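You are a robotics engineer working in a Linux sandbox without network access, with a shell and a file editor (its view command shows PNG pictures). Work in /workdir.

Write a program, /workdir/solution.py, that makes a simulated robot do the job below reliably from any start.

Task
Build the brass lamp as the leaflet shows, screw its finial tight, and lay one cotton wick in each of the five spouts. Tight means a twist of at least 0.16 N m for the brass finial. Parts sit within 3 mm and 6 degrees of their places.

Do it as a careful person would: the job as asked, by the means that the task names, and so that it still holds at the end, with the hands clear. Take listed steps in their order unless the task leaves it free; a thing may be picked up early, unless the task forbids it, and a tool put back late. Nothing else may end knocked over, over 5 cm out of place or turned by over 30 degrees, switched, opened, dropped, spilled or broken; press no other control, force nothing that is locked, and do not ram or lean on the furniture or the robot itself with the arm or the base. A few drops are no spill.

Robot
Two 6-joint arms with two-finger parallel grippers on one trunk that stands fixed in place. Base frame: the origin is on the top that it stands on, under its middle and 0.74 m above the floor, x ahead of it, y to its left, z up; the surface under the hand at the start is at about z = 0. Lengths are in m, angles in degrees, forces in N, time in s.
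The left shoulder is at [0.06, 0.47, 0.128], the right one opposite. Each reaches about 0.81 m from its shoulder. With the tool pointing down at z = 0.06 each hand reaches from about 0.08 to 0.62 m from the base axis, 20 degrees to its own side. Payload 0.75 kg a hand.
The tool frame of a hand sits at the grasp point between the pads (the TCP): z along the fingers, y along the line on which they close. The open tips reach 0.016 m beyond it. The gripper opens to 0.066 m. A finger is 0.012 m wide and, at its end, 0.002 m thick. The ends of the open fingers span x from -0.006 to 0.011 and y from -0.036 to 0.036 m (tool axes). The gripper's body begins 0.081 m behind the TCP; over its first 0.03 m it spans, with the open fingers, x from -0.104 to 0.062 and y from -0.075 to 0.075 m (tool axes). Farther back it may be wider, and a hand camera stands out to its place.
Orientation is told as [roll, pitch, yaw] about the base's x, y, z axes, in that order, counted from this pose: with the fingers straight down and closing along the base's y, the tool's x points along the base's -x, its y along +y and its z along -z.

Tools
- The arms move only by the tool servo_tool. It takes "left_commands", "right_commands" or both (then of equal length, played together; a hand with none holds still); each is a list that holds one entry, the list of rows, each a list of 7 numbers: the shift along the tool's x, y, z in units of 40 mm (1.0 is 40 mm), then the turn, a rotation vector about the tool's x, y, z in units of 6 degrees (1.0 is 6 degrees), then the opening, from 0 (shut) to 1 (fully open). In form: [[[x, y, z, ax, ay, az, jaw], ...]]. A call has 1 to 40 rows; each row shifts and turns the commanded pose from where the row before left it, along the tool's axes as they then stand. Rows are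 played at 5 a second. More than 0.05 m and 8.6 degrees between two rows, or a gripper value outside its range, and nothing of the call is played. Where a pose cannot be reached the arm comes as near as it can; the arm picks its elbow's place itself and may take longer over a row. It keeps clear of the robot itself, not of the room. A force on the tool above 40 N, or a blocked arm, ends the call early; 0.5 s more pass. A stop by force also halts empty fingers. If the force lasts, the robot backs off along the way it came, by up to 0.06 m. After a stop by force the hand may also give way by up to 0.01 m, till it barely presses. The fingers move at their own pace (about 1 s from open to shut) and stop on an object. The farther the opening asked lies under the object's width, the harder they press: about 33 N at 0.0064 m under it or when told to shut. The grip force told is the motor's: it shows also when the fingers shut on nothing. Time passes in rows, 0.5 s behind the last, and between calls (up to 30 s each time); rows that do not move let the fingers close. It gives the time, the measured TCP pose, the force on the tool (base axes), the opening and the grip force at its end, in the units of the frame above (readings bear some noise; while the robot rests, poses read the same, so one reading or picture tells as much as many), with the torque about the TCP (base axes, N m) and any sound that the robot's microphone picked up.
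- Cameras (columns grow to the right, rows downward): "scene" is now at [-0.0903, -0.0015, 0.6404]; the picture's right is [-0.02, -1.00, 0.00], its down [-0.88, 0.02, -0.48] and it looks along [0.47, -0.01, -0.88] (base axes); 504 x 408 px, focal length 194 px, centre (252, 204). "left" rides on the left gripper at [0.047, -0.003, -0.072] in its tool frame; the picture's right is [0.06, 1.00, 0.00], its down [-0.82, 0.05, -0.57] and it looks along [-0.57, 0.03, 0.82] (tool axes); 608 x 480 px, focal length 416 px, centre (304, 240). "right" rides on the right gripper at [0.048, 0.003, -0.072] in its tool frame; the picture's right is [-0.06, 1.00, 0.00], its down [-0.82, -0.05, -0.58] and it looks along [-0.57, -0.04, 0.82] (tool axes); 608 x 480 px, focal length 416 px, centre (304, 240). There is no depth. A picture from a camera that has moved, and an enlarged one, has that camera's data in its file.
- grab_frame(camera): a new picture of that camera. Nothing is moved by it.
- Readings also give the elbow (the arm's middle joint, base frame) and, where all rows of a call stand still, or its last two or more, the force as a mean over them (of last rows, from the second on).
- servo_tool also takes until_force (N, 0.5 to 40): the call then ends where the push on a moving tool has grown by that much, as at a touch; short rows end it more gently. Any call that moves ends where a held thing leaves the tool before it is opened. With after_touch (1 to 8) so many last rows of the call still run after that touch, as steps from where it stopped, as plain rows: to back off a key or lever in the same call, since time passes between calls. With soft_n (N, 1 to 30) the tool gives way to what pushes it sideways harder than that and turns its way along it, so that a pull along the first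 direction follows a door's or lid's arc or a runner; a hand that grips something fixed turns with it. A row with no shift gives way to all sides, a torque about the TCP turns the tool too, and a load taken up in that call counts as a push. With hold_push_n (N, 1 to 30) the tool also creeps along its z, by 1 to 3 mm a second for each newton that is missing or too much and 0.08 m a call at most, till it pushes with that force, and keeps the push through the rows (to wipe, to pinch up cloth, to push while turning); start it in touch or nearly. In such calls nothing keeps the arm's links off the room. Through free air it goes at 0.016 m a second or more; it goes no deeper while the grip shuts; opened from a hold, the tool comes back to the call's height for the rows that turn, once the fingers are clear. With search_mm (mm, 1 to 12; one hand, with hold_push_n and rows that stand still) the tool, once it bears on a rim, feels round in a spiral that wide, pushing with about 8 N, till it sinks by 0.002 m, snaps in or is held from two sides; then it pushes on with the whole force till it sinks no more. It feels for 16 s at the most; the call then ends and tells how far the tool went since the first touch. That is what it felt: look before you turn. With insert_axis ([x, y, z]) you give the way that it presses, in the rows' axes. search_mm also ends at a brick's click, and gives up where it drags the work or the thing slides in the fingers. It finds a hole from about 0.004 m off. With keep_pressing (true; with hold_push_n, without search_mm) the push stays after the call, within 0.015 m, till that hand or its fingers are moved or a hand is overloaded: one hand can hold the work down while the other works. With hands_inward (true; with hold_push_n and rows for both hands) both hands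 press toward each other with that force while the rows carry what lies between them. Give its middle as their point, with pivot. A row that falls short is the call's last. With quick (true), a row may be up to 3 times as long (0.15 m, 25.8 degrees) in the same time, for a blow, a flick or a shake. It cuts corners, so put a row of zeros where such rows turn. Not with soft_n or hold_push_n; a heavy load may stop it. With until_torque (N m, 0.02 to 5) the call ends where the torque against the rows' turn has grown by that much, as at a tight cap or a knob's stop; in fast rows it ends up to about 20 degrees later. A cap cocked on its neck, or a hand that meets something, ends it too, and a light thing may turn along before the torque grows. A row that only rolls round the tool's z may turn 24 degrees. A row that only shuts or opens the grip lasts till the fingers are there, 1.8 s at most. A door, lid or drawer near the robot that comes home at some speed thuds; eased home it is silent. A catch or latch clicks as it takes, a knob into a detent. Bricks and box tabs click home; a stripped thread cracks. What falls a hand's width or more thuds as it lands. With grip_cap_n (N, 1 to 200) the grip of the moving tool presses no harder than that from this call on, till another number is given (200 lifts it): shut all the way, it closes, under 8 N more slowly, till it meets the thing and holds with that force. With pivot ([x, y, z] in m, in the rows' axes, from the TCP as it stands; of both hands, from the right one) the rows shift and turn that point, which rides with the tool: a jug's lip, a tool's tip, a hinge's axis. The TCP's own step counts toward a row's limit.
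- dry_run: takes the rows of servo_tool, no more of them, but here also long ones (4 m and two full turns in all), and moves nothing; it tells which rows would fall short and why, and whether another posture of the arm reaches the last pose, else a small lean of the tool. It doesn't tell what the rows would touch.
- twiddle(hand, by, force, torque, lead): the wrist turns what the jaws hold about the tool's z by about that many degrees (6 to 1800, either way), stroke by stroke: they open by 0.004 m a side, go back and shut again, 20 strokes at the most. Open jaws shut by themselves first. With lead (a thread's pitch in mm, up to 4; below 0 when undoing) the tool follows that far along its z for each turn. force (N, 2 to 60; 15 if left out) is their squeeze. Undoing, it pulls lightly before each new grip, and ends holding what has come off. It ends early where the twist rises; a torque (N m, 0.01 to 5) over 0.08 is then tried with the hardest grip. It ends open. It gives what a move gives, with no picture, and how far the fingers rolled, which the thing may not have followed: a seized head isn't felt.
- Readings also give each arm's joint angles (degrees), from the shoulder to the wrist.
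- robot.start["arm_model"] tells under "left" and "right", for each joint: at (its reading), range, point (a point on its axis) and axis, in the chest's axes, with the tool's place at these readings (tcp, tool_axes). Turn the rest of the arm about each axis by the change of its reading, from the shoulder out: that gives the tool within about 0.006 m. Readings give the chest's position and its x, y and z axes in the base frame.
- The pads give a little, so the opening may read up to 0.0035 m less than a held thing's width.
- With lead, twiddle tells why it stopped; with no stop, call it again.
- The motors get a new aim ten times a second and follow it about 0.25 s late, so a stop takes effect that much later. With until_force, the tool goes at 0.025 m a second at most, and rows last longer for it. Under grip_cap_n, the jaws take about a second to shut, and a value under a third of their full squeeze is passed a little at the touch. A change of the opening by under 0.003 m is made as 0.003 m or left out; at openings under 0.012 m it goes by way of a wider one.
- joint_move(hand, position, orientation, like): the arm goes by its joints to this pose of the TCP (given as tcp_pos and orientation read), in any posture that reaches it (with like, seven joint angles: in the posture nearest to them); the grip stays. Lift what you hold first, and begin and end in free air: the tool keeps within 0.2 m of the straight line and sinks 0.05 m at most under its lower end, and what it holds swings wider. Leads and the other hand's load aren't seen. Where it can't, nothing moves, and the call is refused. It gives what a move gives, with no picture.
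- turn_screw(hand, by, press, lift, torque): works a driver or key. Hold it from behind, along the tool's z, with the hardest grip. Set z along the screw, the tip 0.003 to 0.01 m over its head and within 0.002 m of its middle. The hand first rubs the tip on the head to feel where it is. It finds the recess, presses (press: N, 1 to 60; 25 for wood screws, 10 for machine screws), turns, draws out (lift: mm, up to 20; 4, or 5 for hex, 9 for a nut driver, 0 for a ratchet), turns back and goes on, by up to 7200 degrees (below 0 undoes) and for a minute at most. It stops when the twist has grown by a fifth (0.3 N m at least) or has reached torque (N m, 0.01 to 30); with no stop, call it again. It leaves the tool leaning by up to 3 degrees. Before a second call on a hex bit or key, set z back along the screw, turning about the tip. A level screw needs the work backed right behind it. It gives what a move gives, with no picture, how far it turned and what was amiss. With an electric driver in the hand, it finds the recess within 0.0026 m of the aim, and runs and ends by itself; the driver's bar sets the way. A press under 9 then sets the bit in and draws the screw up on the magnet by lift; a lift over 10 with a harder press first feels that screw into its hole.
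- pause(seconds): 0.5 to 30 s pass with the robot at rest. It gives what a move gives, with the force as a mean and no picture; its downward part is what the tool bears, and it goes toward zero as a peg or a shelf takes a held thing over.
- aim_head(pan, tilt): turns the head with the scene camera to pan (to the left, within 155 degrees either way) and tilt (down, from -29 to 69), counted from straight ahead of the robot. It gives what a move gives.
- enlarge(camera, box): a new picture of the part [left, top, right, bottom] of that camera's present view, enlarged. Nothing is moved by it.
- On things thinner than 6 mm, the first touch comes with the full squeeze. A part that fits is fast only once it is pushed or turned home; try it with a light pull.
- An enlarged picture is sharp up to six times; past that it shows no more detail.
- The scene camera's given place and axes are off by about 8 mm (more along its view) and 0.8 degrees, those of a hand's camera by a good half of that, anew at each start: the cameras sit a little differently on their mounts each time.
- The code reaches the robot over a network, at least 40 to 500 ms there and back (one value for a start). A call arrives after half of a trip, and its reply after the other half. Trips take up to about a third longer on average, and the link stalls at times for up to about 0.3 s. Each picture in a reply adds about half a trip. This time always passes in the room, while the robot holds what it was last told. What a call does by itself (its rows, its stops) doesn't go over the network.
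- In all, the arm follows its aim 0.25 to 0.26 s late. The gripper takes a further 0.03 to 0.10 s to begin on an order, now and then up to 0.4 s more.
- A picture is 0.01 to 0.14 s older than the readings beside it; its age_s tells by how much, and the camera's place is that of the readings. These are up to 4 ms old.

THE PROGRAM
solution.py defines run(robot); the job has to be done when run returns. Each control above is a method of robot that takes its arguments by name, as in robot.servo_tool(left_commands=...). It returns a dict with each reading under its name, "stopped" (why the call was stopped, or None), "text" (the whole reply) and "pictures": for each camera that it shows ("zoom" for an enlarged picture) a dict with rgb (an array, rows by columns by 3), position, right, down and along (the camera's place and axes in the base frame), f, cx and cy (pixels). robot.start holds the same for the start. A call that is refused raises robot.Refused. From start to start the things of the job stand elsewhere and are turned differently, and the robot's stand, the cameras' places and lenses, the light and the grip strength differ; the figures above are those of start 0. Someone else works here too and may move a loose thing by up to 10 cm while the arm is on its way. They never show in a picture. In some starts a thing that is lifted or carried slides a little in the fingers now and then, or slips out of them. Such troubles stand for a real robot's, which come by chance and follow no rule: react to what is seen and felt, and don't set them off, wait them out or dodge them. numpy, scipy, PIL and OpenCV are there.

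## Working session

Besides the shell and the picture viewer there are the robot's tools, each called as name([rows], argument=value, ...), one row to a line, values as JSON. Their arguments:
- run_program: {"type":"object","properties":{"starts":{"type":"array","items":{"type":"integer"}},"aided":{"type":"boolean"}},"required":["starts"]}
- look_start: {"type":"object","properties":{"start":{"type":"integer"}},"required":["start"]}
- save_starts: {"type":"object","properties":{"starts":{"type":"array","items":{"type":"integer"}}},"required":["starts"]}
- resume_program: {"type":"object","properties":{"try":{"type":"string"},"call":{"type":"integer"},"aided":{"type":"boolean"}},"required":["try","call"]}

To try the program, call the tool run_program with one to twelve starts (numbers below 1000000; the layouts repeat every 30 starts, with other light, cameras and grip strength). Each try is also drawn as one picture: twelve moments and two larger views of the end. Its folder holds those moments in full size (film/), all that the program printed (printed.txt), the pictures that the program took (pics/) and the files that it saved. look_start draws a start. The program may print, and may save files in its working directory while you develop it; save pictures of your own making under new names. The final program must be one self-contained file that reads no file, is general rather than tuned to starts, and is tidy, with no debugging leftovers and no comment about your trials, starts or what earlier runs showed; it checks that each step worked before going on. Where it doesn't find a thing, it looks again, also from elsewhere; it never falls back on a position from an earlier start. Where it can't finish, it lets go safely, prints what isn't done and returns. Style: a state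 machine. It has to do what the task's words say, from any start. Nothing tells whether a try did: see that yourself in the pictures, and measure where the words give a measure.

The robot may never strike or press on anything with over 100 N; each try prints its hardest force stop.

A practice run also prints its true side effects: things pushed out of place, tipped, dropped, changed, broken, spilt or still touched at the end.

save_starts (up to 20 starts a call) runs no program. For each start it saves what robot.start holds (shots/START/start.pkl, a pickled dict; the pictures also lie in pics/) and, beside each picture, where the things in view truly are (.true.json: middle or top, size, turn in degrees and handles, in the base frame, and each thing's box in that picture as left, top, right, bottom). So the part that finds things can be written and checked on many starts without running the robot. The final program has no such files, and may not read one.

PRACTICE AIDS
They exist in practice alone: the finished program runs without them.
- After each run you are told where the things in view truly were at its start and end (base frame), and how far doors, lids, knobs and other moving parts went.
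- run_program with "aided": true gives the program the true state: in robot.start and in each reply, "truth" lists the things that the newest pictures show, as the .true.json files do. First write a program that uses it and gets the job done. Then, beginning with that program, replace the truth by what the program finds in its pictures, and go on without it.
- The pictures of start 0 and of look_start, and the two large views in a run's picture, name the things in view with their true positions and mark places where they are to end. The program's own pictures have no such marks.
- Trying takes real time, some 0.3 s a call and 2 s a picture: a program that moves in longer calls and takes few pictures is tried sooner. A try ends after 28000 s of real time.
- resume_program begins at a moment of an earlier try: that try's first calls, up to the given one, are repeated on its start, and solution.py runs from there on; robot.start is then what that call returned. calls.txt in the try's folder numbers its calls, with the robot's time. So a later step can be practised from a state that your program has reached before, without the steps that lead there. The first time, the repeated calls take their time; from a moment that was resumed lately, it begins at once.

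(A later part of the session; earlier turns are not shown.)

```bash
cd /workdir && wc -l src/*.py dev/*.py && cat src/a_base.py src/b_picture.py
```

```text
   145 src/a_base.py
   219 src/b_picture.py
   303 src/c_arm.py
   237 src/d_shapes.py
   155 src/e_world.py
   162 src/f_find.py
   207 src/g_plan.py
   367 src/h_job.py
     8 dev/build.py
    22 dev/ex1.py
    44 dev/ex2.py
    25 dev/ex3.py
    53 dev/ex_base.py
    45 dev/fing.py
    45 dev/fitk.py
    49 dev/hooks.py
    38 dev/kin.py
    10 dev/load.py
    15 dev/mont.py
    73 dev/pnp.py
    27 dev/prof.py
    15 dev/rect.py
    12 dev/t1.py
     8 dev/t10.py
    14 dev/t11.py
    18 dev/t12.py
    12 dev/t13.py
    28 dev/t14.py
    23 dev/t2.py
    13 dev/t3.py
     9 dev/t4.py
    19 dev/t5.py
    26 dev/t6.py
    21 dev/t7.py
    26 dev/t8.py
    26 dev/t9.py
  2519 total
"""Builds the brass lamp: stem pieces, oil dish, sleeve, finial and five wicks.

The work board defines the frame in which everything is planned. Each arm calibrates
itself against the board's edges and its own fingers, parts are located by fitting their
outlines to pictures, and a state machine (class Job) runs and checks the leaflet's steps.
Lengths are in metres and angles in radians unless a name says otherwise.
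"""
import math
from dataclasses import dataclass

import cv2
import numpy as np
from scipy import ndimage
from scipy.optimize import least_squares

MM = 0.001
DEG = math.pi / 180
X, Y, UP = np.eye(3)


class Setback(Exception):
    """A step did not work out; the state machine looks again and retries."""


# ---------------------------------------------------------------------------- geometry

def norm(v):
    return np.linalg.norm(v, axis=-1)


def unit(v):
    v = np.asarray(v, float)
    return v / np.maximum(norm(v), 1e-12)[..., None]


def flat(v):
    return np.asarray(v, float) * [1, 1, 0]


def wrap(angle):
    return (angle + math.pi) % (2 * math.pi) - math.pi


def heading(angle):
    return np.stack([np.cos(angle), np.sin(angle), np.zeros_like(angle, float)], -1)


def angle_between(a, b):
    return np.arccos(np.clip(np.sum(unit(a) * unit(b), -1), -1, 1))


def rotation(vector):
    """Rotation matrices for rotation vectors."""
    vector = np.asarray(vector, float)
    angle = norm(vector)[..., None, None]
    k = np.cross(np.eye(3), unit(vector)[..., None, :])
    return np.eye(3) + np.sin(angle) * k + (1 - np.cos(angle)) * k @ k


def turn(axis, angle):
    return rotation(np.multiply.outer(angle, axis))


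def rotation_vector(R):
    """Inverse of rotation(), for angles short of a half turn."""
    skew = np.stack([R[..., 2, 1] - R[..., 1, 2], R[..., 0, 2] - R[..., 2, 0],
                     R[..., 1, 0] - R[..., 0, 1]], -1) / 2
    cosine = (np.trace(R, axis1=-2, axis2=-1) - 1) / 2
    return unit(skew) * np.arctan2(norm(skew), cosine)[..., None]


def swing(a, b):
    """The shortest rotation that takes direction a to direction b."""
    axis = np.cross(a, b)
    if norm(axis) < 1e-9:
        axis = np.cross(a, X if abs(a[0]) < 0.9 else Y)
    return rotation(unit(axis) * angle_between(a, b))


@dataclass
class Pose:
    """A position and an orientation, or stacks of them."""
    p: np.ndarray
    R: np.ndarray

    def __matmul__(self, other):
        return Pose(self.p + (self.R @ other.p[..., None])[..., 0], self.R @ other.R)

    def __getitem__(self, index):
        return Pose(self.p[index], self.R[index])

    @property
    def axis(self):
        return self.R[..., 2]

    def inverse(self):
        back = np.swapaxes(self.R, -1, -2)
        return Pose(-(back @ self.p[..., None])[..., 0], back)

    def apply(self, points):
        return points @ np.swapaxes(self.R, -1, -2) + self.p[..., None, :]

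    def at(self, point):
        return self.p + self.R @ np.asarray(point, float)

    def shifted(self, shift):
        return Pose(self.p + shift, self.R)

    def nudged(self, twist):
        """Shifted by twist[:3] and turned about its own origin by twist[3:]."""
        return Pose(self.p + twist[:3], rotation(twist[3:]) @ self.R)

    def minus(self, other):
        """The twist that nudges other onto this pose."""
        spin = rotation_vector(self.R @ np.swapaxes(other.R, -1, -2))
        return np.concatenate([self.p - other.p, spin], -1)

    def flattened(self):
        """As a plain list of poses, whatever the shape of the stack."""
        shape = np.broadcast_shapes(self.p.shape[:-1], self.R.shape[:-2])
        return Pose(np.broadcast_to(self.p, shape + (3,)).reshape(-1, 3),
                    np.broadcast_to(self.R, shape + (3, 3)).reshape(-1, 3, 3))

    @staticmethod
    def stack(poses):
        return Pose(np.array([pose.p for pose in poses]), np.array([pose.R for pose in poses]))

    @staticmethod
    def upright(point, yaw=0.0):
        return Pose(point + np.zeros(np.shape(yaw) + (3,)), turn(UP, yaw))

    @staticmethod
    def along(point, axis):
        return Pose(np.asarray(point, float), swing(UP, unit(axis)))


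ORIGIN = Pose(np.zeros(3), np.eye(3))
FINGERS_DOWN = np.diag([-1.0, 1.0, -1.0])


def tool_axes(yaw, tilt=0.0):
    """Fingers down, then swung by tilt to point toward the heading yaw."""
    return turn(UP, yaw) @ turn(Y, -np.asarray(tilt)) @ FINGERS_DOWN


# ---------------------------------------------------------------------------- pictures

def ramp(value, low, high):
    return np.clip((value - low) / (high - low), 0, 1)


def redness(rgb):
    return np.log((rgb[..., 0] + 6) / (rgb[..., 1] + 6))


def yellowness(rgb):
    return np.log((rgb[..., 1] + 6) / (rgb[..., 2] + 6))


def is_brass(rgb):
    return ramp(yellowness(rgb), 0.3, 0.5)


def is_board(rgb):
    return ramp(redness(rgb), 0.26, 0.38) * ramp(yellowness(rgb), 0.45, 0.33)


def is_pale(rgb):
    return (ramp(rgb[..., 1], 45, 70) * ramp(redness(rgb), 0.3, 0.2)
            * ramp(yellowness(rgb), 0.5, 0.38))


def board_edge(inner, outer):
    return is_board(inner) * is_pale(outer)


def finger_edge(inner, outer):
    inner, outer = inner.max(-1), outer.max(-1)
    return ramp(inner, 75, 55) * ramp(outer - inner, 15, 35)


def brass_edge(inner, outer):
    return (0.1 + 0.9 * is_brass(inner)) * (1 - 0.85 * is_brass(outer))


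def hole_edge(inner, outer):
    return ramp(outer[..., 1] / (inner[..., 1] + 4), 1.2, 1.8) * ramp(yellowness(outer), 0.1, 0.3)


class Picture:
    """An image with its lens data and the camera's pose (axes: right, down, along)."""

    def __init__(self, data):
        self.rgb = cv2.GaussianBlur(np.asarray(data["rgb"], np.float32), (0, 0), 0.7)
        self.size = np.array(self.rgb.shape[1::-1])
        self.f = data["f"]
        self.centre = np.array([data["cx"], data["cy"]]) - 0.5
        u, _, v = np.linalg.svd(np.column_stack([data["right"], data["down"], data["along"]]))
        self.told = Pose(np.array(data["position"], float), u @ v)
        self.pose = self.told

    def local(self, points):
        return (points - self.pose.p) @ self.pose.R

    def project(self, points):
        c = self.local(points)
        return self.centre + self.f * c[..., :2] / np.maximum(c[..., 2:], 1e-3)

    def ray(self, pixels):
        xy = (np.asarray(pixels, float) - self.centre) / self.f
        return unit(np.concatenate([xy, np.ones_like(xy[..., :1])], -1)) @ self.pose.R.T

    def on_level(self, pixels, z):
        """Where the rays through these pixels meet the height z."""
        ray = self.ray(pixels)
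        return self.pose.p + ray * (z - self.pose.p[2]) / np.minimum(ray[..., 2:], -1e-3)

    def shows(self, points, margin=3):
        pixels = self.project(points)
        return np.all((pixels > margin) & (pixels < self.size - 1 - margin), -1)

    def scale(self, point):
        """Pixels per metre at that point."""
        return self.f / max(self.local(point)[2], 0.01)

    def sample(self, pixels):
        grid = np.asarray(pixels, np.float32)
        grid = grid.reshape(len(grid), -1, 2)
        colours = cv2.remap(self.rgb, grid[..., 0], grid[..., 1], cv2.INTER_LINEAR,
                            borderMode=cv2.BORDER_REPLICATE)
        return colours.reshape(np.shape(pixels)[:-1] + (3,))

    def across(self, points, normals):
        """Image directions across an outline, and pixels gained that way per metre moved."""
        c = self.local(points)
        direction = unit((normals @ self.pose.R)[:, :2])
        lean = -np.sum(direction * c[:, :2], -1, keepdims=True) / c[:, 2:]
        return direction, self.f / c[:, 2:] * np.hstack([direction, lean]) @ self.pose.R.T

    def edges(self, points, normals, judge, reach):
        """Offsets (pixels, outward) of the best colour step near each outline point."""
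        steps = np.arange(-math.ceil(reach) - 3, math.ceil(reach) + 3.1, 0.5)
        direction, _ = self.across(points, normals)
        pixels = self.project(points)[:, None] + direction[:, None] * steps[:, None]
        strip = self.sample(pixels)
        logs = np.log(strip + 12)
        score = (np.minimum(norm(logs[:, 8:-4] - logs[:, 4:-8]), 1.5)
                 * judge(strip[:, 1:-11], strip[:, 11:-1])
                 * np.all((pixels[:, 6:-6] > 3) & (pixels[:, 6:-6] < self.size - 4), -1))
        best = np.argmax(score * (1 - 0.4 * (steps[6:-6] / (reach + 1)) ** 2), 1)
        rows = np.arange(len(points))[:, None]
        window = best[:, None] + np.arange(1, 12)
        colours = strip[rows, window]
        slope = np.sum(np.diff(colours, axis=1) * unit(colours[:, 8] - colours[:, 2])[:, None], -1)
        slope = np.maximum(slope - 0.35 * slope.max(1, keepdims=True), 1e-6)
        offset = np.sum(slope * (steps[window[:, :-1]] + 0.25), 1) / slope.sum(1)
        return offset, ramp(score[rows[:, 0], best], 0.06, 0.25)


def sight_normals(eye, points, tangents, outward):
    """Outward normals of the planes through the eye and each piece of an edge."""
    normals = unit(np.cross(points - eye, tangents))
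    return normals * np.sign(np.sum(normals * outward, -1, keepdims=True) + 1e-12)


@dataclass
class Fit:
    """A fitted pose, with the information that the pictures gave and how well they agree."""
    pose: Pose
    information: np.ndarray
    pull: np.ndarray
    support: float
    count: int


def fit_outline(outline, pictures, pose, prior, reaches, anchor=None, trust=40):
    """Moves a model until its outline lies on the pictures' edges.

    outline(picture, pose) yields (points, normals, judge) groups. prior is a 6x6
    information matrix that ties the pose to anchor. reaches are the search widths, in
    pixels, of the successive rounds. A group counts as at most trust independent points.
    """
    anchor = anchor or pose
    for reach in reaches:
        slopes, offsets, weights, found = [np.zeros((0, 6))], [[]], [[]], [[]]
        for picture in pictures:
            for points, normals, judge in outline(picture, pose):
                seen = picture.shows(points)
                if seen.any():
                    points, normals = points[seen], normals[seen]
                    offset, strength = picture.edges(points, normals, judge, reach)
                    gain = picture.across(points, normals)[1]
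                    slopes.append(np.hstack([gain, np.cross(points - pose.p, gain)]))
                    offsets.append(offset)
                    weights.append(strength * min(1, trust / len(points)) / 0.7 ** 2)
                    found.append(strength)
        slopes, offsets, weights, found = map(np.concatenate, (slopes, offsets, weights, found))
        drift, step = anchor.minus(pose), np.zeros(6)
        for width in np.geomspace(reach, max(0.8, reach / 5), 5):
            agreed = weights / (1 + ((offsets - slopes @ step) / width) ** 2) ** 2
            information = slopes.T @ (agreed[:, None] * slopes)
            step = np.linalg.solve(information + prior,
                                   slopes.T @ (agreed * offsets) + prior @ drift)
        pose = pose.nudged(step)
    misses = offsets - slopes @ step
    close = found * ramp(np.abs(misses), 2.2, 1.0)
    return Fit(pose, information, slopes.T @ (agreed * misses),
               float(close.sum() / max(len(close), 1)), len(close))


def spread(shift, tilt):
    """A prior with these standard deviations of position and orientation."""
    return np.diag(np.concatenate([np.ones(3) / shift, np.ones(3) / tilt]) ** 2)


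# ---------------------------------------------------------------------------- the board

BOARD_HALF = np.array([0.14, 0.29])
BOARD_TOP, BOARD_ROUNDING, RAIL_TOP = 0.012, 0.0035, 0.02


def board_outline(picture, board):
    eye = board.inverse().at(picture.pose.p)
    for side in (X, -X, Y, -Y):
        along = np.cross(UP, side)
        depth, length = abs(side[:2] @ BOARD_HALF), abs(along[:2] @ BOARD_HALF)
        height = BOARD_ROUNDING if eye @ side > depth else BOARD_TOP - BOARD_ROUNDING
        points = (side * (depth - BOARD_ROUNDING) + UP * height
                  + np.outer(np.arange(-length + 0.01, length - 0.005, 0.006), along))
        normals = sight_normals(eye, points, along, side)
        yield board.apply(points + BOARD_ROUNDING * normals), normals @ board.R.T, board_edge


def find_board(picture):
    """The board's pose from the largest red area, or None."""
    red = ndimage.binary_opening(is_board(picture.rgb) > 0.5)
    rows, columns = np.nonzero(red)
    points = picture.on_level(np.column_stack([columns, rows]), BOARD_TOP)
    red[rows, columns] = norm(points - [0.3, 0, 0]) < 0.55
    labels, count = ndimage.label(red)
    if count == 0:
        return None
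    rows, columns = np.nonzero(labels == np.argmax(np.bincount(labels.ravel())[1:]) + 1)
    points = picture.on_level(np.column_stack([columns, rows]), BOARD_TOP)[:, :2]
    middle, sides, angle = cv2.minAreaRect(points.astype(np.float32))
    if np.abs(np.sort(sides) - 2 * BOARD_HALF).max() > 0.06:
        return None
    angle = angle * DEG + (math.pi / 2 if sides[0] > sides[1] else 0)
    return Pose.upright([*middle, 0], wrap(2 * angle) / 2)


def sight_board(picture, board, doubt, reaches):
    """Fits the board in a picture; doubt is that of the camera's place and direction."""
    about_camera = Pose(picture.pose.p, np.eye(3))
    offset = about_camera.inverse() @ board
    return fit_outline(lambda picture, pose: board_outline(picture, pose @ offset), [picture],
                       about_camera, spread(*doubt), reaches, trust=12)


def corrected_camera(picture, fit):
    """The camera pose at which the fitted model would be where it truly is."""
    return Pose(picture.pose.p, np.eye(3)) @ fit.pose.inverse() @ picture.pose
```

```bash
cd /workdir && cat src/c_arm.py src/d_shapes.py
```

```text
# ---------------------------------------------------------------------------- the arms

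FULL_OPENING = 0.066
FINGERTIP = np.array([3.1, 0, 16]) * MM
# Corners of a finger as the hand camera sees it, in tool axes with y from the pad outward.
FINGER = np.array([[15.9, 17.6, -20], [8.4, 0.9, 17.3], [7.5, 0.1, 15.9], [-1.3, 0.1, 16],
                   [-13.7, 3.5, -20]]) * MM


class Linkage:
    """An arm's nominal kinematics. Joints: waist, shoulder, elbow, forearm, wrist, hand."""

    def __init__(self, model, chest):
        joints = [0, 1, 3, 4, 5, 6]
        at = np.radians(model["at"])[joints]
        points = np.array(model["point"])[joints] + chest
        axes = np.array(model["axis"])[joints]
        self.shoulder, elbow, wrist = points[1], points[2], points[4]
        self.lengths = norm(np.diff([self.shoulder, elbow, wrist, model["tcp"] + chest], axis=0))
        self.signs = np.sign([axes[0] @ UP, 1, 1, axes[3] @ (wrist - elbow), 1,
                              axes[5] @ model["tool_axes"][2]])
        upper = elbow - self.shoulder
        self.crank = math.atan2(upper @ heading(at[0] * self.signs[0]), upper[2]) - at[1]
        self.limits = np.sort(np.radians(model["range"])[joints] * self.signs[:, None], 1)

    def chain(self, q):
        """The elbow, the wrist, the tool's pose and the forearm's and wrist's axes."""
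        waist = turn(UP, q[..., 0])
        elbow = self.shoulder + self.lengths[0] * (waist @ turn(Y, q[..., 1] + self.crank))[..., 2]
        forearm = waist @ turn(Y, q[..., 1] + q[..., 2]) @ turn(UP, q[..., 3])
        wrist = elbow + self.lengths[1] * forearm[..., 2]
        R = forearm @ turn(Y, q[..., 4]) @ turn(UP, q[..., 5])
        return elbow, wrist, Pose(wrist + self.lengths[2] * R[..., 2], R), forearm

    def forward(self, q):
        return self.chain(q)[2]

    def inverse(self, pose):
        """Joint angles with the elbow up; not a number where the pose is out of reach."""
        a, b, c = self.lengths
        reach = pose.p - c * pose.axis - self.shoulder
        waist = np.arctan2(reach[..., 1], reach[..., 0])
        span = norm(reach)
        lean = np.arctan2(norm(reach[..., :2]), reach[..., 2])
        with np.errstate(invalid="ignore"):
            upper = lean - np.arccos((a * a + span * span - b * b) / (2 * a * span))
            fore = lean + np.arccos((b * b + span * span - a * a) / (2 * b * span))
        R = turn(Y, -fore) @ turn(UP, -waist) @ pose.R
        shoulder = upper - self.crank
        return np.stack([waist, shoulder, fore - shoulder, np.arctan2(R[..., 1, 2], R[..., 0, 2]),
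                         np.arccos(np.clip(R[..., 2, 2], -1, 1)),
                         np.arctan2(R[..., 2, 1], -R[..., 2, 0])], -1)

    def allows(self, q, margin=1 * DEG):
        """Within the joints' ranges, and clear of folding up and of a straight wrist."""
        inside = np.all((q > self.limits[:, 0] + margin) & (q < self.limits[:, 1] - margin), -1)
        return inside & (q[..., 2] < 159 * DEG - margin) & (q[..., 4] > 7 * DEG + margin)

    def weight_torques(self, q, load):
        """The torque of the links' weight and a load (kg) about each joint."""
        elbow, wrist, tool, forearm = self.chain(q)
        lumps = ((elbow, 0.8), (wrist, 0.95), (tool.p, 0.33 + load))
        side = heading(q[..., 0] + math.pi / 2)
        joints = ((self.shoulder, side), (elbow, side), (wrist, forearm[..., 2]),
                  (wrist, forearm[..., 1]))
        torques = np.zeros(np.shape(q))
        for joint, (point, axis) in enumerate(joints, 1):
            for place, mass in lumps:
                if joint == 1 or place is not elbow:
                    torques[..., joint] += np.sum(np.cross(place - point, -9.8 * mass * UP) * axis, -1)
        return torques


class Calibration:
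    """Joint offsets and the true places of an arm's base and camera, from sightings."""
    DOUBT = np.concatenate([np.array([1.0, 0.5, 0.5, 2.5, 2.0, 1.2]) * DEG,
                            [0.012, 0.012, 0.0015], np.array([0.35, 0.35, 1.0]) * DEG,
                            [0.005, 0.004, 0.005], np.array([0.5, 0.5, 0.7]) * DEG])

    def __init__(self, linkage, mount):
        self.linkage, self.told_mount = linkage, mount
        self.sightings, self.finger_sightings = [], []
        self.set(np.zeros(18))

    def set(self, values):
        self.values, self.offsets = values, values[:6]
        pivot = Pose(self.linkage.shoulder, np.eye(3))
        self.base = pivot.nudged(values[6:12]) @ pivot.inverse()
        self.mount = self.told_mount.nudged(values[12:])

    def tool(self, q):
        return self.base @ self.linkage.forward(q + self.offsets)

    def joints(self, pose):
        return self.linkage.inverse(self.base.inverse() @ pose) - self.offsets

    def camera(self, q):
        return self.tool(q) @ self.mount

    @staticmethod
    def sighting(picture, fit):
        """The camera pose that a fit found, and weights for departures from it."""
        values, vectors = np.linalg.eigh(fit.information + np.eye(6))
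        root = np.sqrt(np.maximum(values, 1))
        pose = corrected_camera(picture, fit)
        return pose.p, pose.R, root[:, None] * vectors.T, vectors.T @ fit.pull / root

    def add_board(self, q, picture, fit):
        self.sightings.append((q, *self.sighting(picture, fit)))

    def add_fingers(self, picture, fit):
        self.finger_sightings.append(self.sighting(picture, fit))

    def solve(self):
        """Refits the values; returns each board sighting's misfit in standard deviations."""
        boards = [np.array(column) for column in zip(*self.sightings)]
        fingers = [np.array(column) for column in zip(*self.finger_sightings)]

        def misfit(camera, p, R, weights, pull):
            return (weights @ camera.minus(Pose(p, R))[..., None])[..., 0] + pull

        def residuals(scaled):
            self.set(scaled * self.DOUBT)
            parts = [scaled]
            if fingers:
                parts.append(misfit(self.mount, *fingers).ravel() / math.sqrt(len(fingers[0])))
            if boards:
                parts.append(misfit(self.camera(boards[0]), *boards[1:]).ravel())
            return np.concatenate(parts)

        result = least_squares(residuals, self.values / self.DOUBT, loss="soft_l1", f_scale=2,
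                               max_nfev=25, ftol=1e-4)
        self.set(result.x * self.DOUBT)
        return norm(misfit(self.camera(boards[0]), *boards[1:])) if boards else np.zeros(0)


def finger_outline(picture, tool, width):
    eye = tool.inverse().at(picture.pose.p)
    for side in (-1, 1):
        corners = (FINGER + [0, width / 2, 0]) * [1, side, 1]
        for a, b, outward in ((0, 1, X + side * Y), (2, 3, UP - side * Y), (3, 4, -X - side * Y)):
            along = corners[b] - corners[a]
            points = corners[a] + np.outer(np.linspace(0.12, 0.88, 6 if a == 2 else 14), along)
            yield tool.apply(points), sight_normals(eye, points, along, outward) @ tool.R.T, finger_edge


class Arm:
    """One arm, driven joint by joint so that sag and friction can be allowed for.

    A joint rests anywhere in a band about its command. The band's two ends are predicted
    from the weight on the joint and corrected by where the joint is found to stop.
    """
    SAG = np.array([0, 0.24, 0.2, 0, 0, 0]) * DEG
    DRAG = np.array([0, 0.22, 0.2, 0, 0, 0]) * DEG
    STICK = np.array([0.15, 0.2, 0.15, 0.05, 0.3, 0.1]) * DEG

    def __init__(self, robot, name):
        self.robot, self.name = robot, name
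        start = robot.start
        self.linkage = Linkage(start["arm_model"][name], np.array(start["chest position"]))
        self.side = np.sign(self.linkage.shoulder[1])
        self.held, self.learnt = None, np.zeros((2, 6))
        self.calibrated = self.parking = False
        self.read(start)
        self.jaw = self.width
        self.lose_track()
        self.calibration = Calibration(
            self.linkage, self.told.inverse() @ Picture(start["pictures"][name]).told)

    def read(self, reply):
        roll, pitch, yaw = np.radians(reply[self.name + "_orientation"])
        self.told = Pose(np.array(reply[self.name + "_tcp_pos"], float),
                         turn(UP, yaw) @ turn(Y, pitch) @ turn(X, roll) @ FINGERS_DOWN)
        self.q = self.linkage.inverse(self.told)
        self.width = reply[self.name + "_width"]
        self.reply = reply

    @property
    def pose(self):
        return self.calibration.tool(self.q)

    def joints(self, pose):
        return self.calibration.joints(pose)

    def band(self, q):
        """Joint angle minus command for a joint that last moved up, and down."""
        torque = self.linkage.weight_torques(q, self.held.shape.mass if self.held else 0.0)
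        friction = self.STICK + self.DRAG * np.abs(torque)
        return (self.SAG * torque - friction + self.learnt[0],
                self.SAG * torque + friction + self.learnt[1])

    def lose_track(self):
        """Guesses the command after a call that has changed it in its own way."""
        self.command, self.tracked = self.q - np.mean(self.band(self.q), 0), False

    def jump(self, q):
        """Goes there by joint_move, after which the command is known exactly."""
        self.command = q - np.mean(self.band(q), 0)
        goal = self.linkage.forward(self.command)
        R = goal.R @ FINGERS_DOWN
        angles = math.atan2(R[2, 1], R[2, 2]), -math.asin(R[2, 0]), math.atan2(R[1, 0], R[0, 0])
        self.read(self.robot.joint_move(
            hand=self.name, position=goal.p.tolist(), orientation=np.degrees(angles).tolist(),
            like=np.degrees(np.insert(q * self.linkage.signs, 2, 0)).tolist()))
        self.tracked = True

    def commands_for(self, path, take_up=1.0):
        """Joint commands that lead the joints from where they are along this path."""
        low, high = self.band(path)
        lag, before, commands = self.q - self.command, self.q, []
        for q, up, down in zip(path, low, high):
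            moving = ramp(np.abs(q - before), 0.01 * DEG, 0.04 * DEG)
            lag = lag + take_up * moving * (np.where(q > before, up, down) - lag)
            commands.append(q - lag)
            before = q
        return np.array(commands)

    def rows_for(self, commands):
        """servo_tool rows for these commands, and the command after each row."""
        commands = np.vstack([self.command, commands])
        while True:
            poses = self.linkage.forward(commands)
            steps = poses[:-1].inverse() @ poses[1:]
            spins = rotation_vector(steps.R)
            long = np.nonzero((norm(steps.p) > 0.049) | (norm(spins) > 8.5 * DEG))[0]
            if len(long) == 0:
                break
            commands = np.insert(commands, long + 1, (commands[long] + commands[long + 1]) / 2, 0)
        jaw = np.full((len(spins), 1), np.clip(self.jaw / FULL_OPENING, 0, 1))
        return np.hstack([steps.p / 0.04, spins / (6 * DEG), jaw]), commands[1:]

    def learn(self, before, path):
        """Notes where in the band the joints that were last told to move have come to rest."""
        steps = np.diff(np.vstack([before, path]), axis=0)
        clear = np.abs(steps) > 0.04 * DEG
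        last = len(steps) - 1 - np.argmax(clear[::-1], 0)
        way = np.sign(steps[last, np.arange(6)]) * clear.any(0)
        moved = np.abs(self.q - before) > 0.1 * DEG
        for end, edge in enumerate(self.band(self.q)):
            miss = np.clip(self.q - self.command - edge, -1.5 * DEG, 1.5 * DEG)
            self.learnt[end] += 0.7 * miss * ((way == 1 - 2 * end) & (moved | (miss * way < 0)))

    def timed(self, waypoints, speed=0.04):
        """One set of joint angles per row along the waypoints, easing in and out."""
        corners = np.vstack([self.q, waypoints])
        shares = np.linspace(0, 1, 9)[1:, None, None]
        dense = corners[:-1] + shares * np.diff(corners, axis=0)
        dense = np.vstack([self.q, dense.swapaxes(0, 1).reshape(-1, 6)])
        poses = self.linkage.forward(dense)
        steps = poses[1:].minus(poses[:-1])
        rows = np.maximum(norm(steps[:, :3]) / speed, norm(steps[:, 3:]) / (7 * DEG))
        rows = np.maximum(rows, np.abs(np.diff(dense, axis=0)).max(1) / (10 * DEG))
        done = np.concatenate([[0], np.cumsum(rows + 1e-9)])
        count = math.ceil(done[-1] + (1.2 if speed * done[-1] > 0.012 else 0))
        pace = np.minimum(np.minimum(np.arange(count) + 0.7, count - np.arange(count) - 0.55), 1.4)
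        marks = np.cumsum(pace) / pace.sum() * done[-1]
        return np.column_stack([np.interp(marks, done, column) for column in dense.T])

    def send(self, rows, **options):
        reply = self.robot.servo_tool(**{self.name + "_commands": [np.asarray(rows).tolist()]}, **options)
        self.read(reply)
        if reply["stopped"]:
            self.lose_track()
            raise Setback(f"the {self.name} arm was stopped: {reply['stopped']}")

    def follow(self, path, still=0, learning=True):
        """Plays one set of joint angles per row, then some rows that stand still."""
        before, commands = self.q, self.commands_for(path)
        rows, commands = self.rows_for(np.vstack([commands] + [commands[-1]] * still))
        for first in range(0, len(rows), 40):
            self.send(rows[first:first + 40])
        self.command = commands[-1]
        keep(kind="move", arm=self.name, before=before, path=path, q=self.q, command=self.command, learnt=self.learnt.copy(), held=self.held and self.held.shape.name, still=still, learning=learning, force=self.reply[self.name + "_contact_force"])  # dev
        if learning:
            self.learn(before, path)

    def line(self, goal, start=None):
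        """Joint angles along a straight line of the tool."""
        start = start or self.pose
        twist = goal.minus(start)
        count = 1 + int(max(norm(twist[:3]) / 0.008, norm(twist[3:]) / (4 * DEG)))
        twists = np.outer(np.arange(1, count + 1) / count, twist)
        path = self.joints(Pose(start.p + twists[:, :3], rotation(twists[:, 3:]) @ start.R))
        if not self.linkage.allows(path).all() or np.abs(np.diff(path, axis=0)).max(initial=0) > 1:
            raise Setback(f"the {self.name} arm can't go straight there")
        return path

    def glide(self, goal, speed=0.012, still=0, learning=True):
        """Moves the tool straight to the goal; speed is the distance per row."""
        self.follow(self.timed(self.line(goal), speed), still, learning)

    def settle(self, goal, tolerance=0.5 * MM, point=FINGERTIP, speed=0.008):
        """Glides there and corrects until the given point of the tool is that close."""
        for _ in range(5):
            self.glide(goal, speed, still=2)
            if norm(self.pose.at(point) - goal.at(point)) < tolerance:
                break

    def set_jaw(self, width, rows=1, **options):
        self.jaw = width
        self.send([[0.0] * 6 + [float(np.clip(width / FULL_OPENING, 0, 1))]] * rows, **options)


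# ---------------------------------------------------------------------------- the parts

def crease_edge(inner, outer):
    return is_brass(inner) * is_brass(outer)


def any_edge(inner, outer):
    return 1.0


def box_distance(points, middle, half):
    beyond = np.abs(points - middle) - half
    return norm(np.maximum(beyond, 0)) + np.minimum(beyond.max(-1), 0)


def rod_distance(points, start, end):
    span = end - start
    share = np.clip((points - start) @ span / (span @ span), 0, 1)
    return norm(points - start - share[..., None] * span)


class Shape:
    """A turned part, given by its profile (radius and height in mm) from the bottom up.

    grips pairs each height at which the fingers may hold it with how far their tips pass
    the axis; holes are the radii of the bore in its bottom and top face; hollow continues
    the profile inward from the top rim.
    """
    CELL, BORDER = 0.5 * MM, 30 * MM

    def __init__(self, name, mass, profile, grips=(), holes=(3.6, 3.6), hollow=()):
        self.name, self.mass = name, mass
        self.profile, self.grips, self.holes = (np.array(v) * MM for v in (profile, grips, holes))
        self.radius, self.height = self.profile.max(0)
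        self.middle = UP * self.height / 2
        self.reversible = np.allclose(self.profile[::-1] * [1, -1] + [0, self.height], self.profile)
        section = np.vstack([self.profile[0] * [0, 1], self.profile, self.profile[-1] * [0, 1]])
        self.normals = unit(np.diff(section, axis=0)[:, ::-1] * [1, -1])
        if hollow:
            section = np.vstack([section[:-1], np.array(hollow) * MM])
        self.floor = section[-1, 1]
        size = (np.array([self.height + self.BORDER, self.radius]) + self.BORDER) / self.CELL
        solid = np.zeros(size.astype(int), np.uint8)
        cv2.fillPoly(solid, [np.int32((section + [0, self.BORDER]) / self.CELL * 16)], 1, shift=4)
        self.field = self.CELL * (ndimage.distance_transform_edt(1 - solid)
                                  - ndimage.distance_transform_edt(solid) + solid)
        self.rests = self.resting_tilts(solid)

    def resting_tilts(self, solid):
        """The tilts of the axis at which the part lies still on a level top."""
        rows, columns = np.nonzero(solid)
        balance = np.array([0, np.average(rows, weights=columns) * self.CELL - self.BORDER])
        corners = np.vstack([self.profile, self.profile * [-1, 1]])
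        hull = corners[cv2.convexHull(np.float32(corners / MM), returnPoints=False)[:, 0]]
        tilts = set()
        for a, b in zip(hull, np.roll(hull, -1, 0)):
            along = unit(b - a)
            if -1 * MM < (balance - a) @ along < norm(b - a) + 1 * MM and norm(b - a) > 5.5 * MM:
                tilt = math.acos(along[0])
                tilts.add(round(min(tilt, math.pi - tilt) if self.reversible else tilt, 2))
        return np.array(sorted(tilts))

    def resting_axes(self):
        for tilt in self.rests:
            lying = 0.1 < tilt < math.pi - 0.1
            for yaw in range(0, 360, 15) if lying else [0]:
                yield turn(UP, yaw * DEG) @ turn(Y, tilt)

    def radius_at(self, height):
        return np.interp(height, self.profile[:, 1], self.profile[:, 0])

    def rings(self, count=24):
        around = heading(np.arange(count) * 2 * math.pi / count)
        return self.profile[:, :1, None] * around + self.profile[:, 1:, None] * UP

    def distance(self, points):
        """Signed distance of points, given in the part's own axes, from its surface."""
        cell = np.stack([points[..., 2] + self.BORDER, np.hypot(points[..., 0], points[..., 1])], -1)
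        cell /= self.CELL
        inside = np.clip(cell, 0, np.array(self.field.shape) - 1)
        index = np.rint(inside).astype(int)
        return self.field[index[..., 0], index[..., 1]] + self.CELL * norm(cell - inside)

    def against_background(self, eye, points, normals):
        """Which outline points have none of the part just outside them, seen from the eye."""
        points = points + 0.7 * MM * normals
        reach = max(2 * self.radius, self.height)
        steps = np.arange(-reach, reach, 2 * MM)[:, None]
        probes = points[:, None] + unit(points - eye)[:, None] * steps
        return self.distance(probes).min(1) > 0.1 * MM

    def silhouette(self, eye):
        facing = math.atan2(eye[1], eye[0])
        around = heading(facing + np.arange(0.5, 72) * 5 * DEG)
        points, tangents, outward = [], [], []
        for i, (radius, height) in enumerate(self.profile):
            circle = radius * around + height * UP
            faces = self.normals[i:i + 2, :1, None] * around + self.normals[i:i + 2, 1:, None] * UP
            rim = np.prod(np.sum(faces * (eye - circle), -1), 0) < 0
            rim[::2] &= radius > 18 * MM
            points.append(circle[rim])
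            tangents.append(np.cross(UP, around[rim]))
            outward.append(faces.sum(0)[rim])
        for a, b, (out, up) in zip(self.profile, self.profile[1:], self.normals[1:]):
            cosine = (out * a[0] - up * (eye[2] - a[1])) / (out * norm(eye[:2]) + 1e-12)
            count = round(norm(b - a) / (2 * MM))
            for side in (-1, 1) if abs(cosine) < 1 and count else ():
                radial = heading(facing + side * math.acos(cosine))
                plane = np.array([radial, UP])
                points.append((a + np.outer((np.arange(count) + 0.5) / count, b - a)) @ plane)
                tangents.append(np.tile((b - a) @ plane, (count, 1)))
                outward.append(np.tile([out, up] @ plane, (count, 1)))
        points, tangents, outward = map(np.vstack, (points, tangents, outward))
        return points, sight_normals(eye, points, tangents, outward)

    def face_edges(self, eye):
        """The bore and the near rim of the end face that is turned toward the eye."""
        around = heading(math.atan2(eye[1], eye[0]) + np.arange(-11.5, 12) * 15 * DEG)
        for end, (radius, height), hole in zip((0, -1), self.profile[[0, -1]], self.holes):
            height = self.floor if end else height
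            if hole and unit(eye - height * UP)[2] * self.normals[end, 1] > 0.15:
                circles = [(hole, around, hole_edge)]
                if radius < 0.03 and self.normals[end] @ self.normals[1 if end == 0 else -2] < 0.8:
                    circles.append((radius, around[7:17], crease_edge))
                for size, radial, judge in circles:
                    points = size * radial + height * UP
                    if self.distance(points + 4 * MM * unit(eye - points)).min() > 0:
                        yield points, sight_normals(eye, points, np.cross(UP, radial), radial), judge

    def outline(self, picture, pose):
        eye = pose.inverse().at(picture.pose.p)
        points, normals = self.silhouette(eye)
        free = self.against_background(eye, points, normals)
        for points, normals, judge in [(points[free], normals[free], brass_edge),
                                       *self.face_edges(eye)]:
            yield pose.apply(points), normals @ pose.R.T, judge

    def lumps(self):
        """Point sets whose convex hulls make up the part."""
        rings = self.rings()
        return [rings[i:i + 2].reshape(-1, 3) for i in range(len(rings) - 1)]

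    def paint(self, picture, pose, canvas, zoom=1.0, corner=0.0):
        for lump in self.lumps():
            pixels = (picture.project(pose.apply(lump)) - corner) * zoom
            cv2.fillConvexPoly(canvas, cv2.convexHull(np.int32(pixels * 8)), 1, shift=3)
        return canvas


    def balls(self):
        """A coarse cover of the part, for carrying it clear of other things."""
        points = np.vstack([self.rings(10).reshape(-1, 3) * [share, share, 1] for share in (0.4, 1)])
        return np.column_stack([points, np.full(len(points), self.radius / 4)])

    def grasps(self, tilts):
        """Tool poses in the part's axes, and the width that the fingers close to."""
        for height, overshoot in self.grips:
            for tilt in tilts:
                axes = tool_axes(0.0, tilt)
                yield (Pose(height * UP - axes @ (FINGERTIP - overshoot * UP), axes),
                       2 * self.radius_at(height))

    def spins(self):
        """The turns about its axis that leave the part looking the same."""
        return np.arange(0, 360, 10) * DEG


class Dish(Shape):
    """The oil dish: a bowl with five spouts, which is held by its slanting wall."""
    SPOUT_AXES = turn(UP, np.arange(5) * 72 * DEG)
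    # One side of a spout: root and tip of its upper edge, tip and root of its lower edge.
    SPOUT = np.array([[57.3, 8, 24.8], [68.6, 6.6, 22.7], [68.8, 6.6, 18.4], [55, 8, 16]]) * MM
    WALL, WALL_SLANT = np.array([54.3, 0, 20.5]) * MM, 23 * DEG

    def resting_axes(self):
        return (turn(UP, yaw * DEG) @ turn(Y, tilt) for tilt in (0, math.pi) for yaw in range(0, 72, 6))

    def distance(self, points):
        radius = np.hypot(points[..., 0], points[..., 1])
        angle = wrap(5 * np.arctan2(points[..., 1], points[..., 0])) / 5
        short = 69 * MM - radius * np.cos(angle)
        spout = np.maximum.reduce([
            np.abs(radius * np.sin(angle)) - 6.6 * MM - 0.12 * short, -short, short - 16 * MM,
            points[..., 2] - 22.7 * MM - 0.19 * short, 18.4 * MM - 0.176 * short - points[..., 2]])
        return np.minimum(super().distance(points), spout)

    def silhouette(self, eye):
        groups = [super().silhouette(eye)]
        left, right = self.SPOUT, self.SPOUT * [1, -1, 1]
        edges = [(side[a], side[b]) for side in (left, right) for a, b in ((0, 1), (2, 3))]
        for axes in self.SPOUT_AXES:
            middle = axes @ (left.mean(0) * [1, 0, 1])
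            for a, b in np.array(edges + [(left[2], right[2])]) @ axes.T:
                points = a + np.outer(np.linspace(0.15, 0.85, 4), b - a)
                groups.append((points, sight_normals(eye, points, b - a, points - middle)))
        return map(np.vstack, zip(*groups))

    def lumps(self):
        spout = np.vstack([self.SPOUT, self.SPOUT * [1, -1, 1]])
        return super().lumps() + [spout @ axes.T for axes in self.SPOUT_AXES]

    def grasps(self, tilts):
        for between in (29 * DEG, 43 * DEG):
            wall = Pose.upright(np.zeros(3), between) @ Pose(self.WALL, turn(Y, self.WALL_SLANT))
            for tilt in tilts:
                for yaw in (-90 * DEG, 90 * DEG) if abs(tilt) < 42 * DEG else ():
                    axes = tool_axes(yaw, tilt)
                    yield wall @ Pose(-axes @ (FINGERTIP - 4 * MM * UP), axes), 4 * MM

    def spins(self):
        return np.arange(5) * 72 * DEG


FOOT = Shape("foot", 1.0, [(66, 0), (66, 5), (60.5, 6.5), (60, 11), (45, 18), (28, 28), (28, 32)],
             holes=(0, 0))
BELL = Shape("bell piece", 0.1, [(26, 0), (26, 3), (24.4, 9.6), (21.4, 16), (17, 21), (12.6, 25),
                                 (14, 28.5), (13.2, 32)], [(30, 3)])
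LARGE_COLLAR = Shape("large collar", 0.1, [(13, 0), (26.3, 2), (27, 3), (27, 8), (26.3, 9), (13, 11)],
                     [(8, 5)])
VASE = Shape("vase piece", 0.1, [(11, 0), (15.5, 6), (17.3, 13), (14.5, 22), (10.7, 31), (11, 38),
                                 (12, 45)], [(42, 8)])
SMALL_COLLAR = Shape("small collar", 0.05, [(11, 0), (19.3, 2), (20, 3), (20, 8), (19.3, 9), (11, 11)],
                     [(8, 5)])
BEAD = Shape("stem bead", 0.05, [(10, 0), (14.2, 5), (15, 10), (14.2, 15), (10, 20)], [(11, 7)])
FLARED = Shape("flared piece", 0.05, [(13, 0), (13, 8), (22, 20), (22, 25)], [(22.5, 8)])
DISH = Dish("oil dish", 0.2, [(13, 0), (13, 4), (44, 8), (51, 11), (55, 17.5), (58, 25)],
            hollow=[(54.2, 25), (49, 12), (0, 12)])
SLEEVE = Shape("top sleeve", 0.03, [(10, 0), (11.5, 2.5), (11.5, 15.5), (10, 18)], [(11, 6)])
FINIAL = Shape("finial", 0.08, [(11.8, 0), (11.8, 16), (7, 16.1), (7, 18.5), (10.3, 23.5), (11.7, 28),
                                (9.8, 34.5), (6.3, 44), (0.9, 62)], [(9, 6)], holes=(3, 0))
WICK = Shape("wick", 0.0, [(3.2, 0), (3.2, 52)], [(20, 3.5)], holes=(0, 0))

STACK = [BELL, LARGE_COLLAR, VASE, SMALL_COLLAR, BEAD, FLARED, DISH, SLEEVE]
SEATS = dict(zip(STACK + [FINIAL], BOARD_TOP + np.cumsum([part.floor for part in [FOOT] + STACK])))
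ROD_RADIUS, ROD_TOP = 3 * MM, BOARD_TOP + 0.217
```

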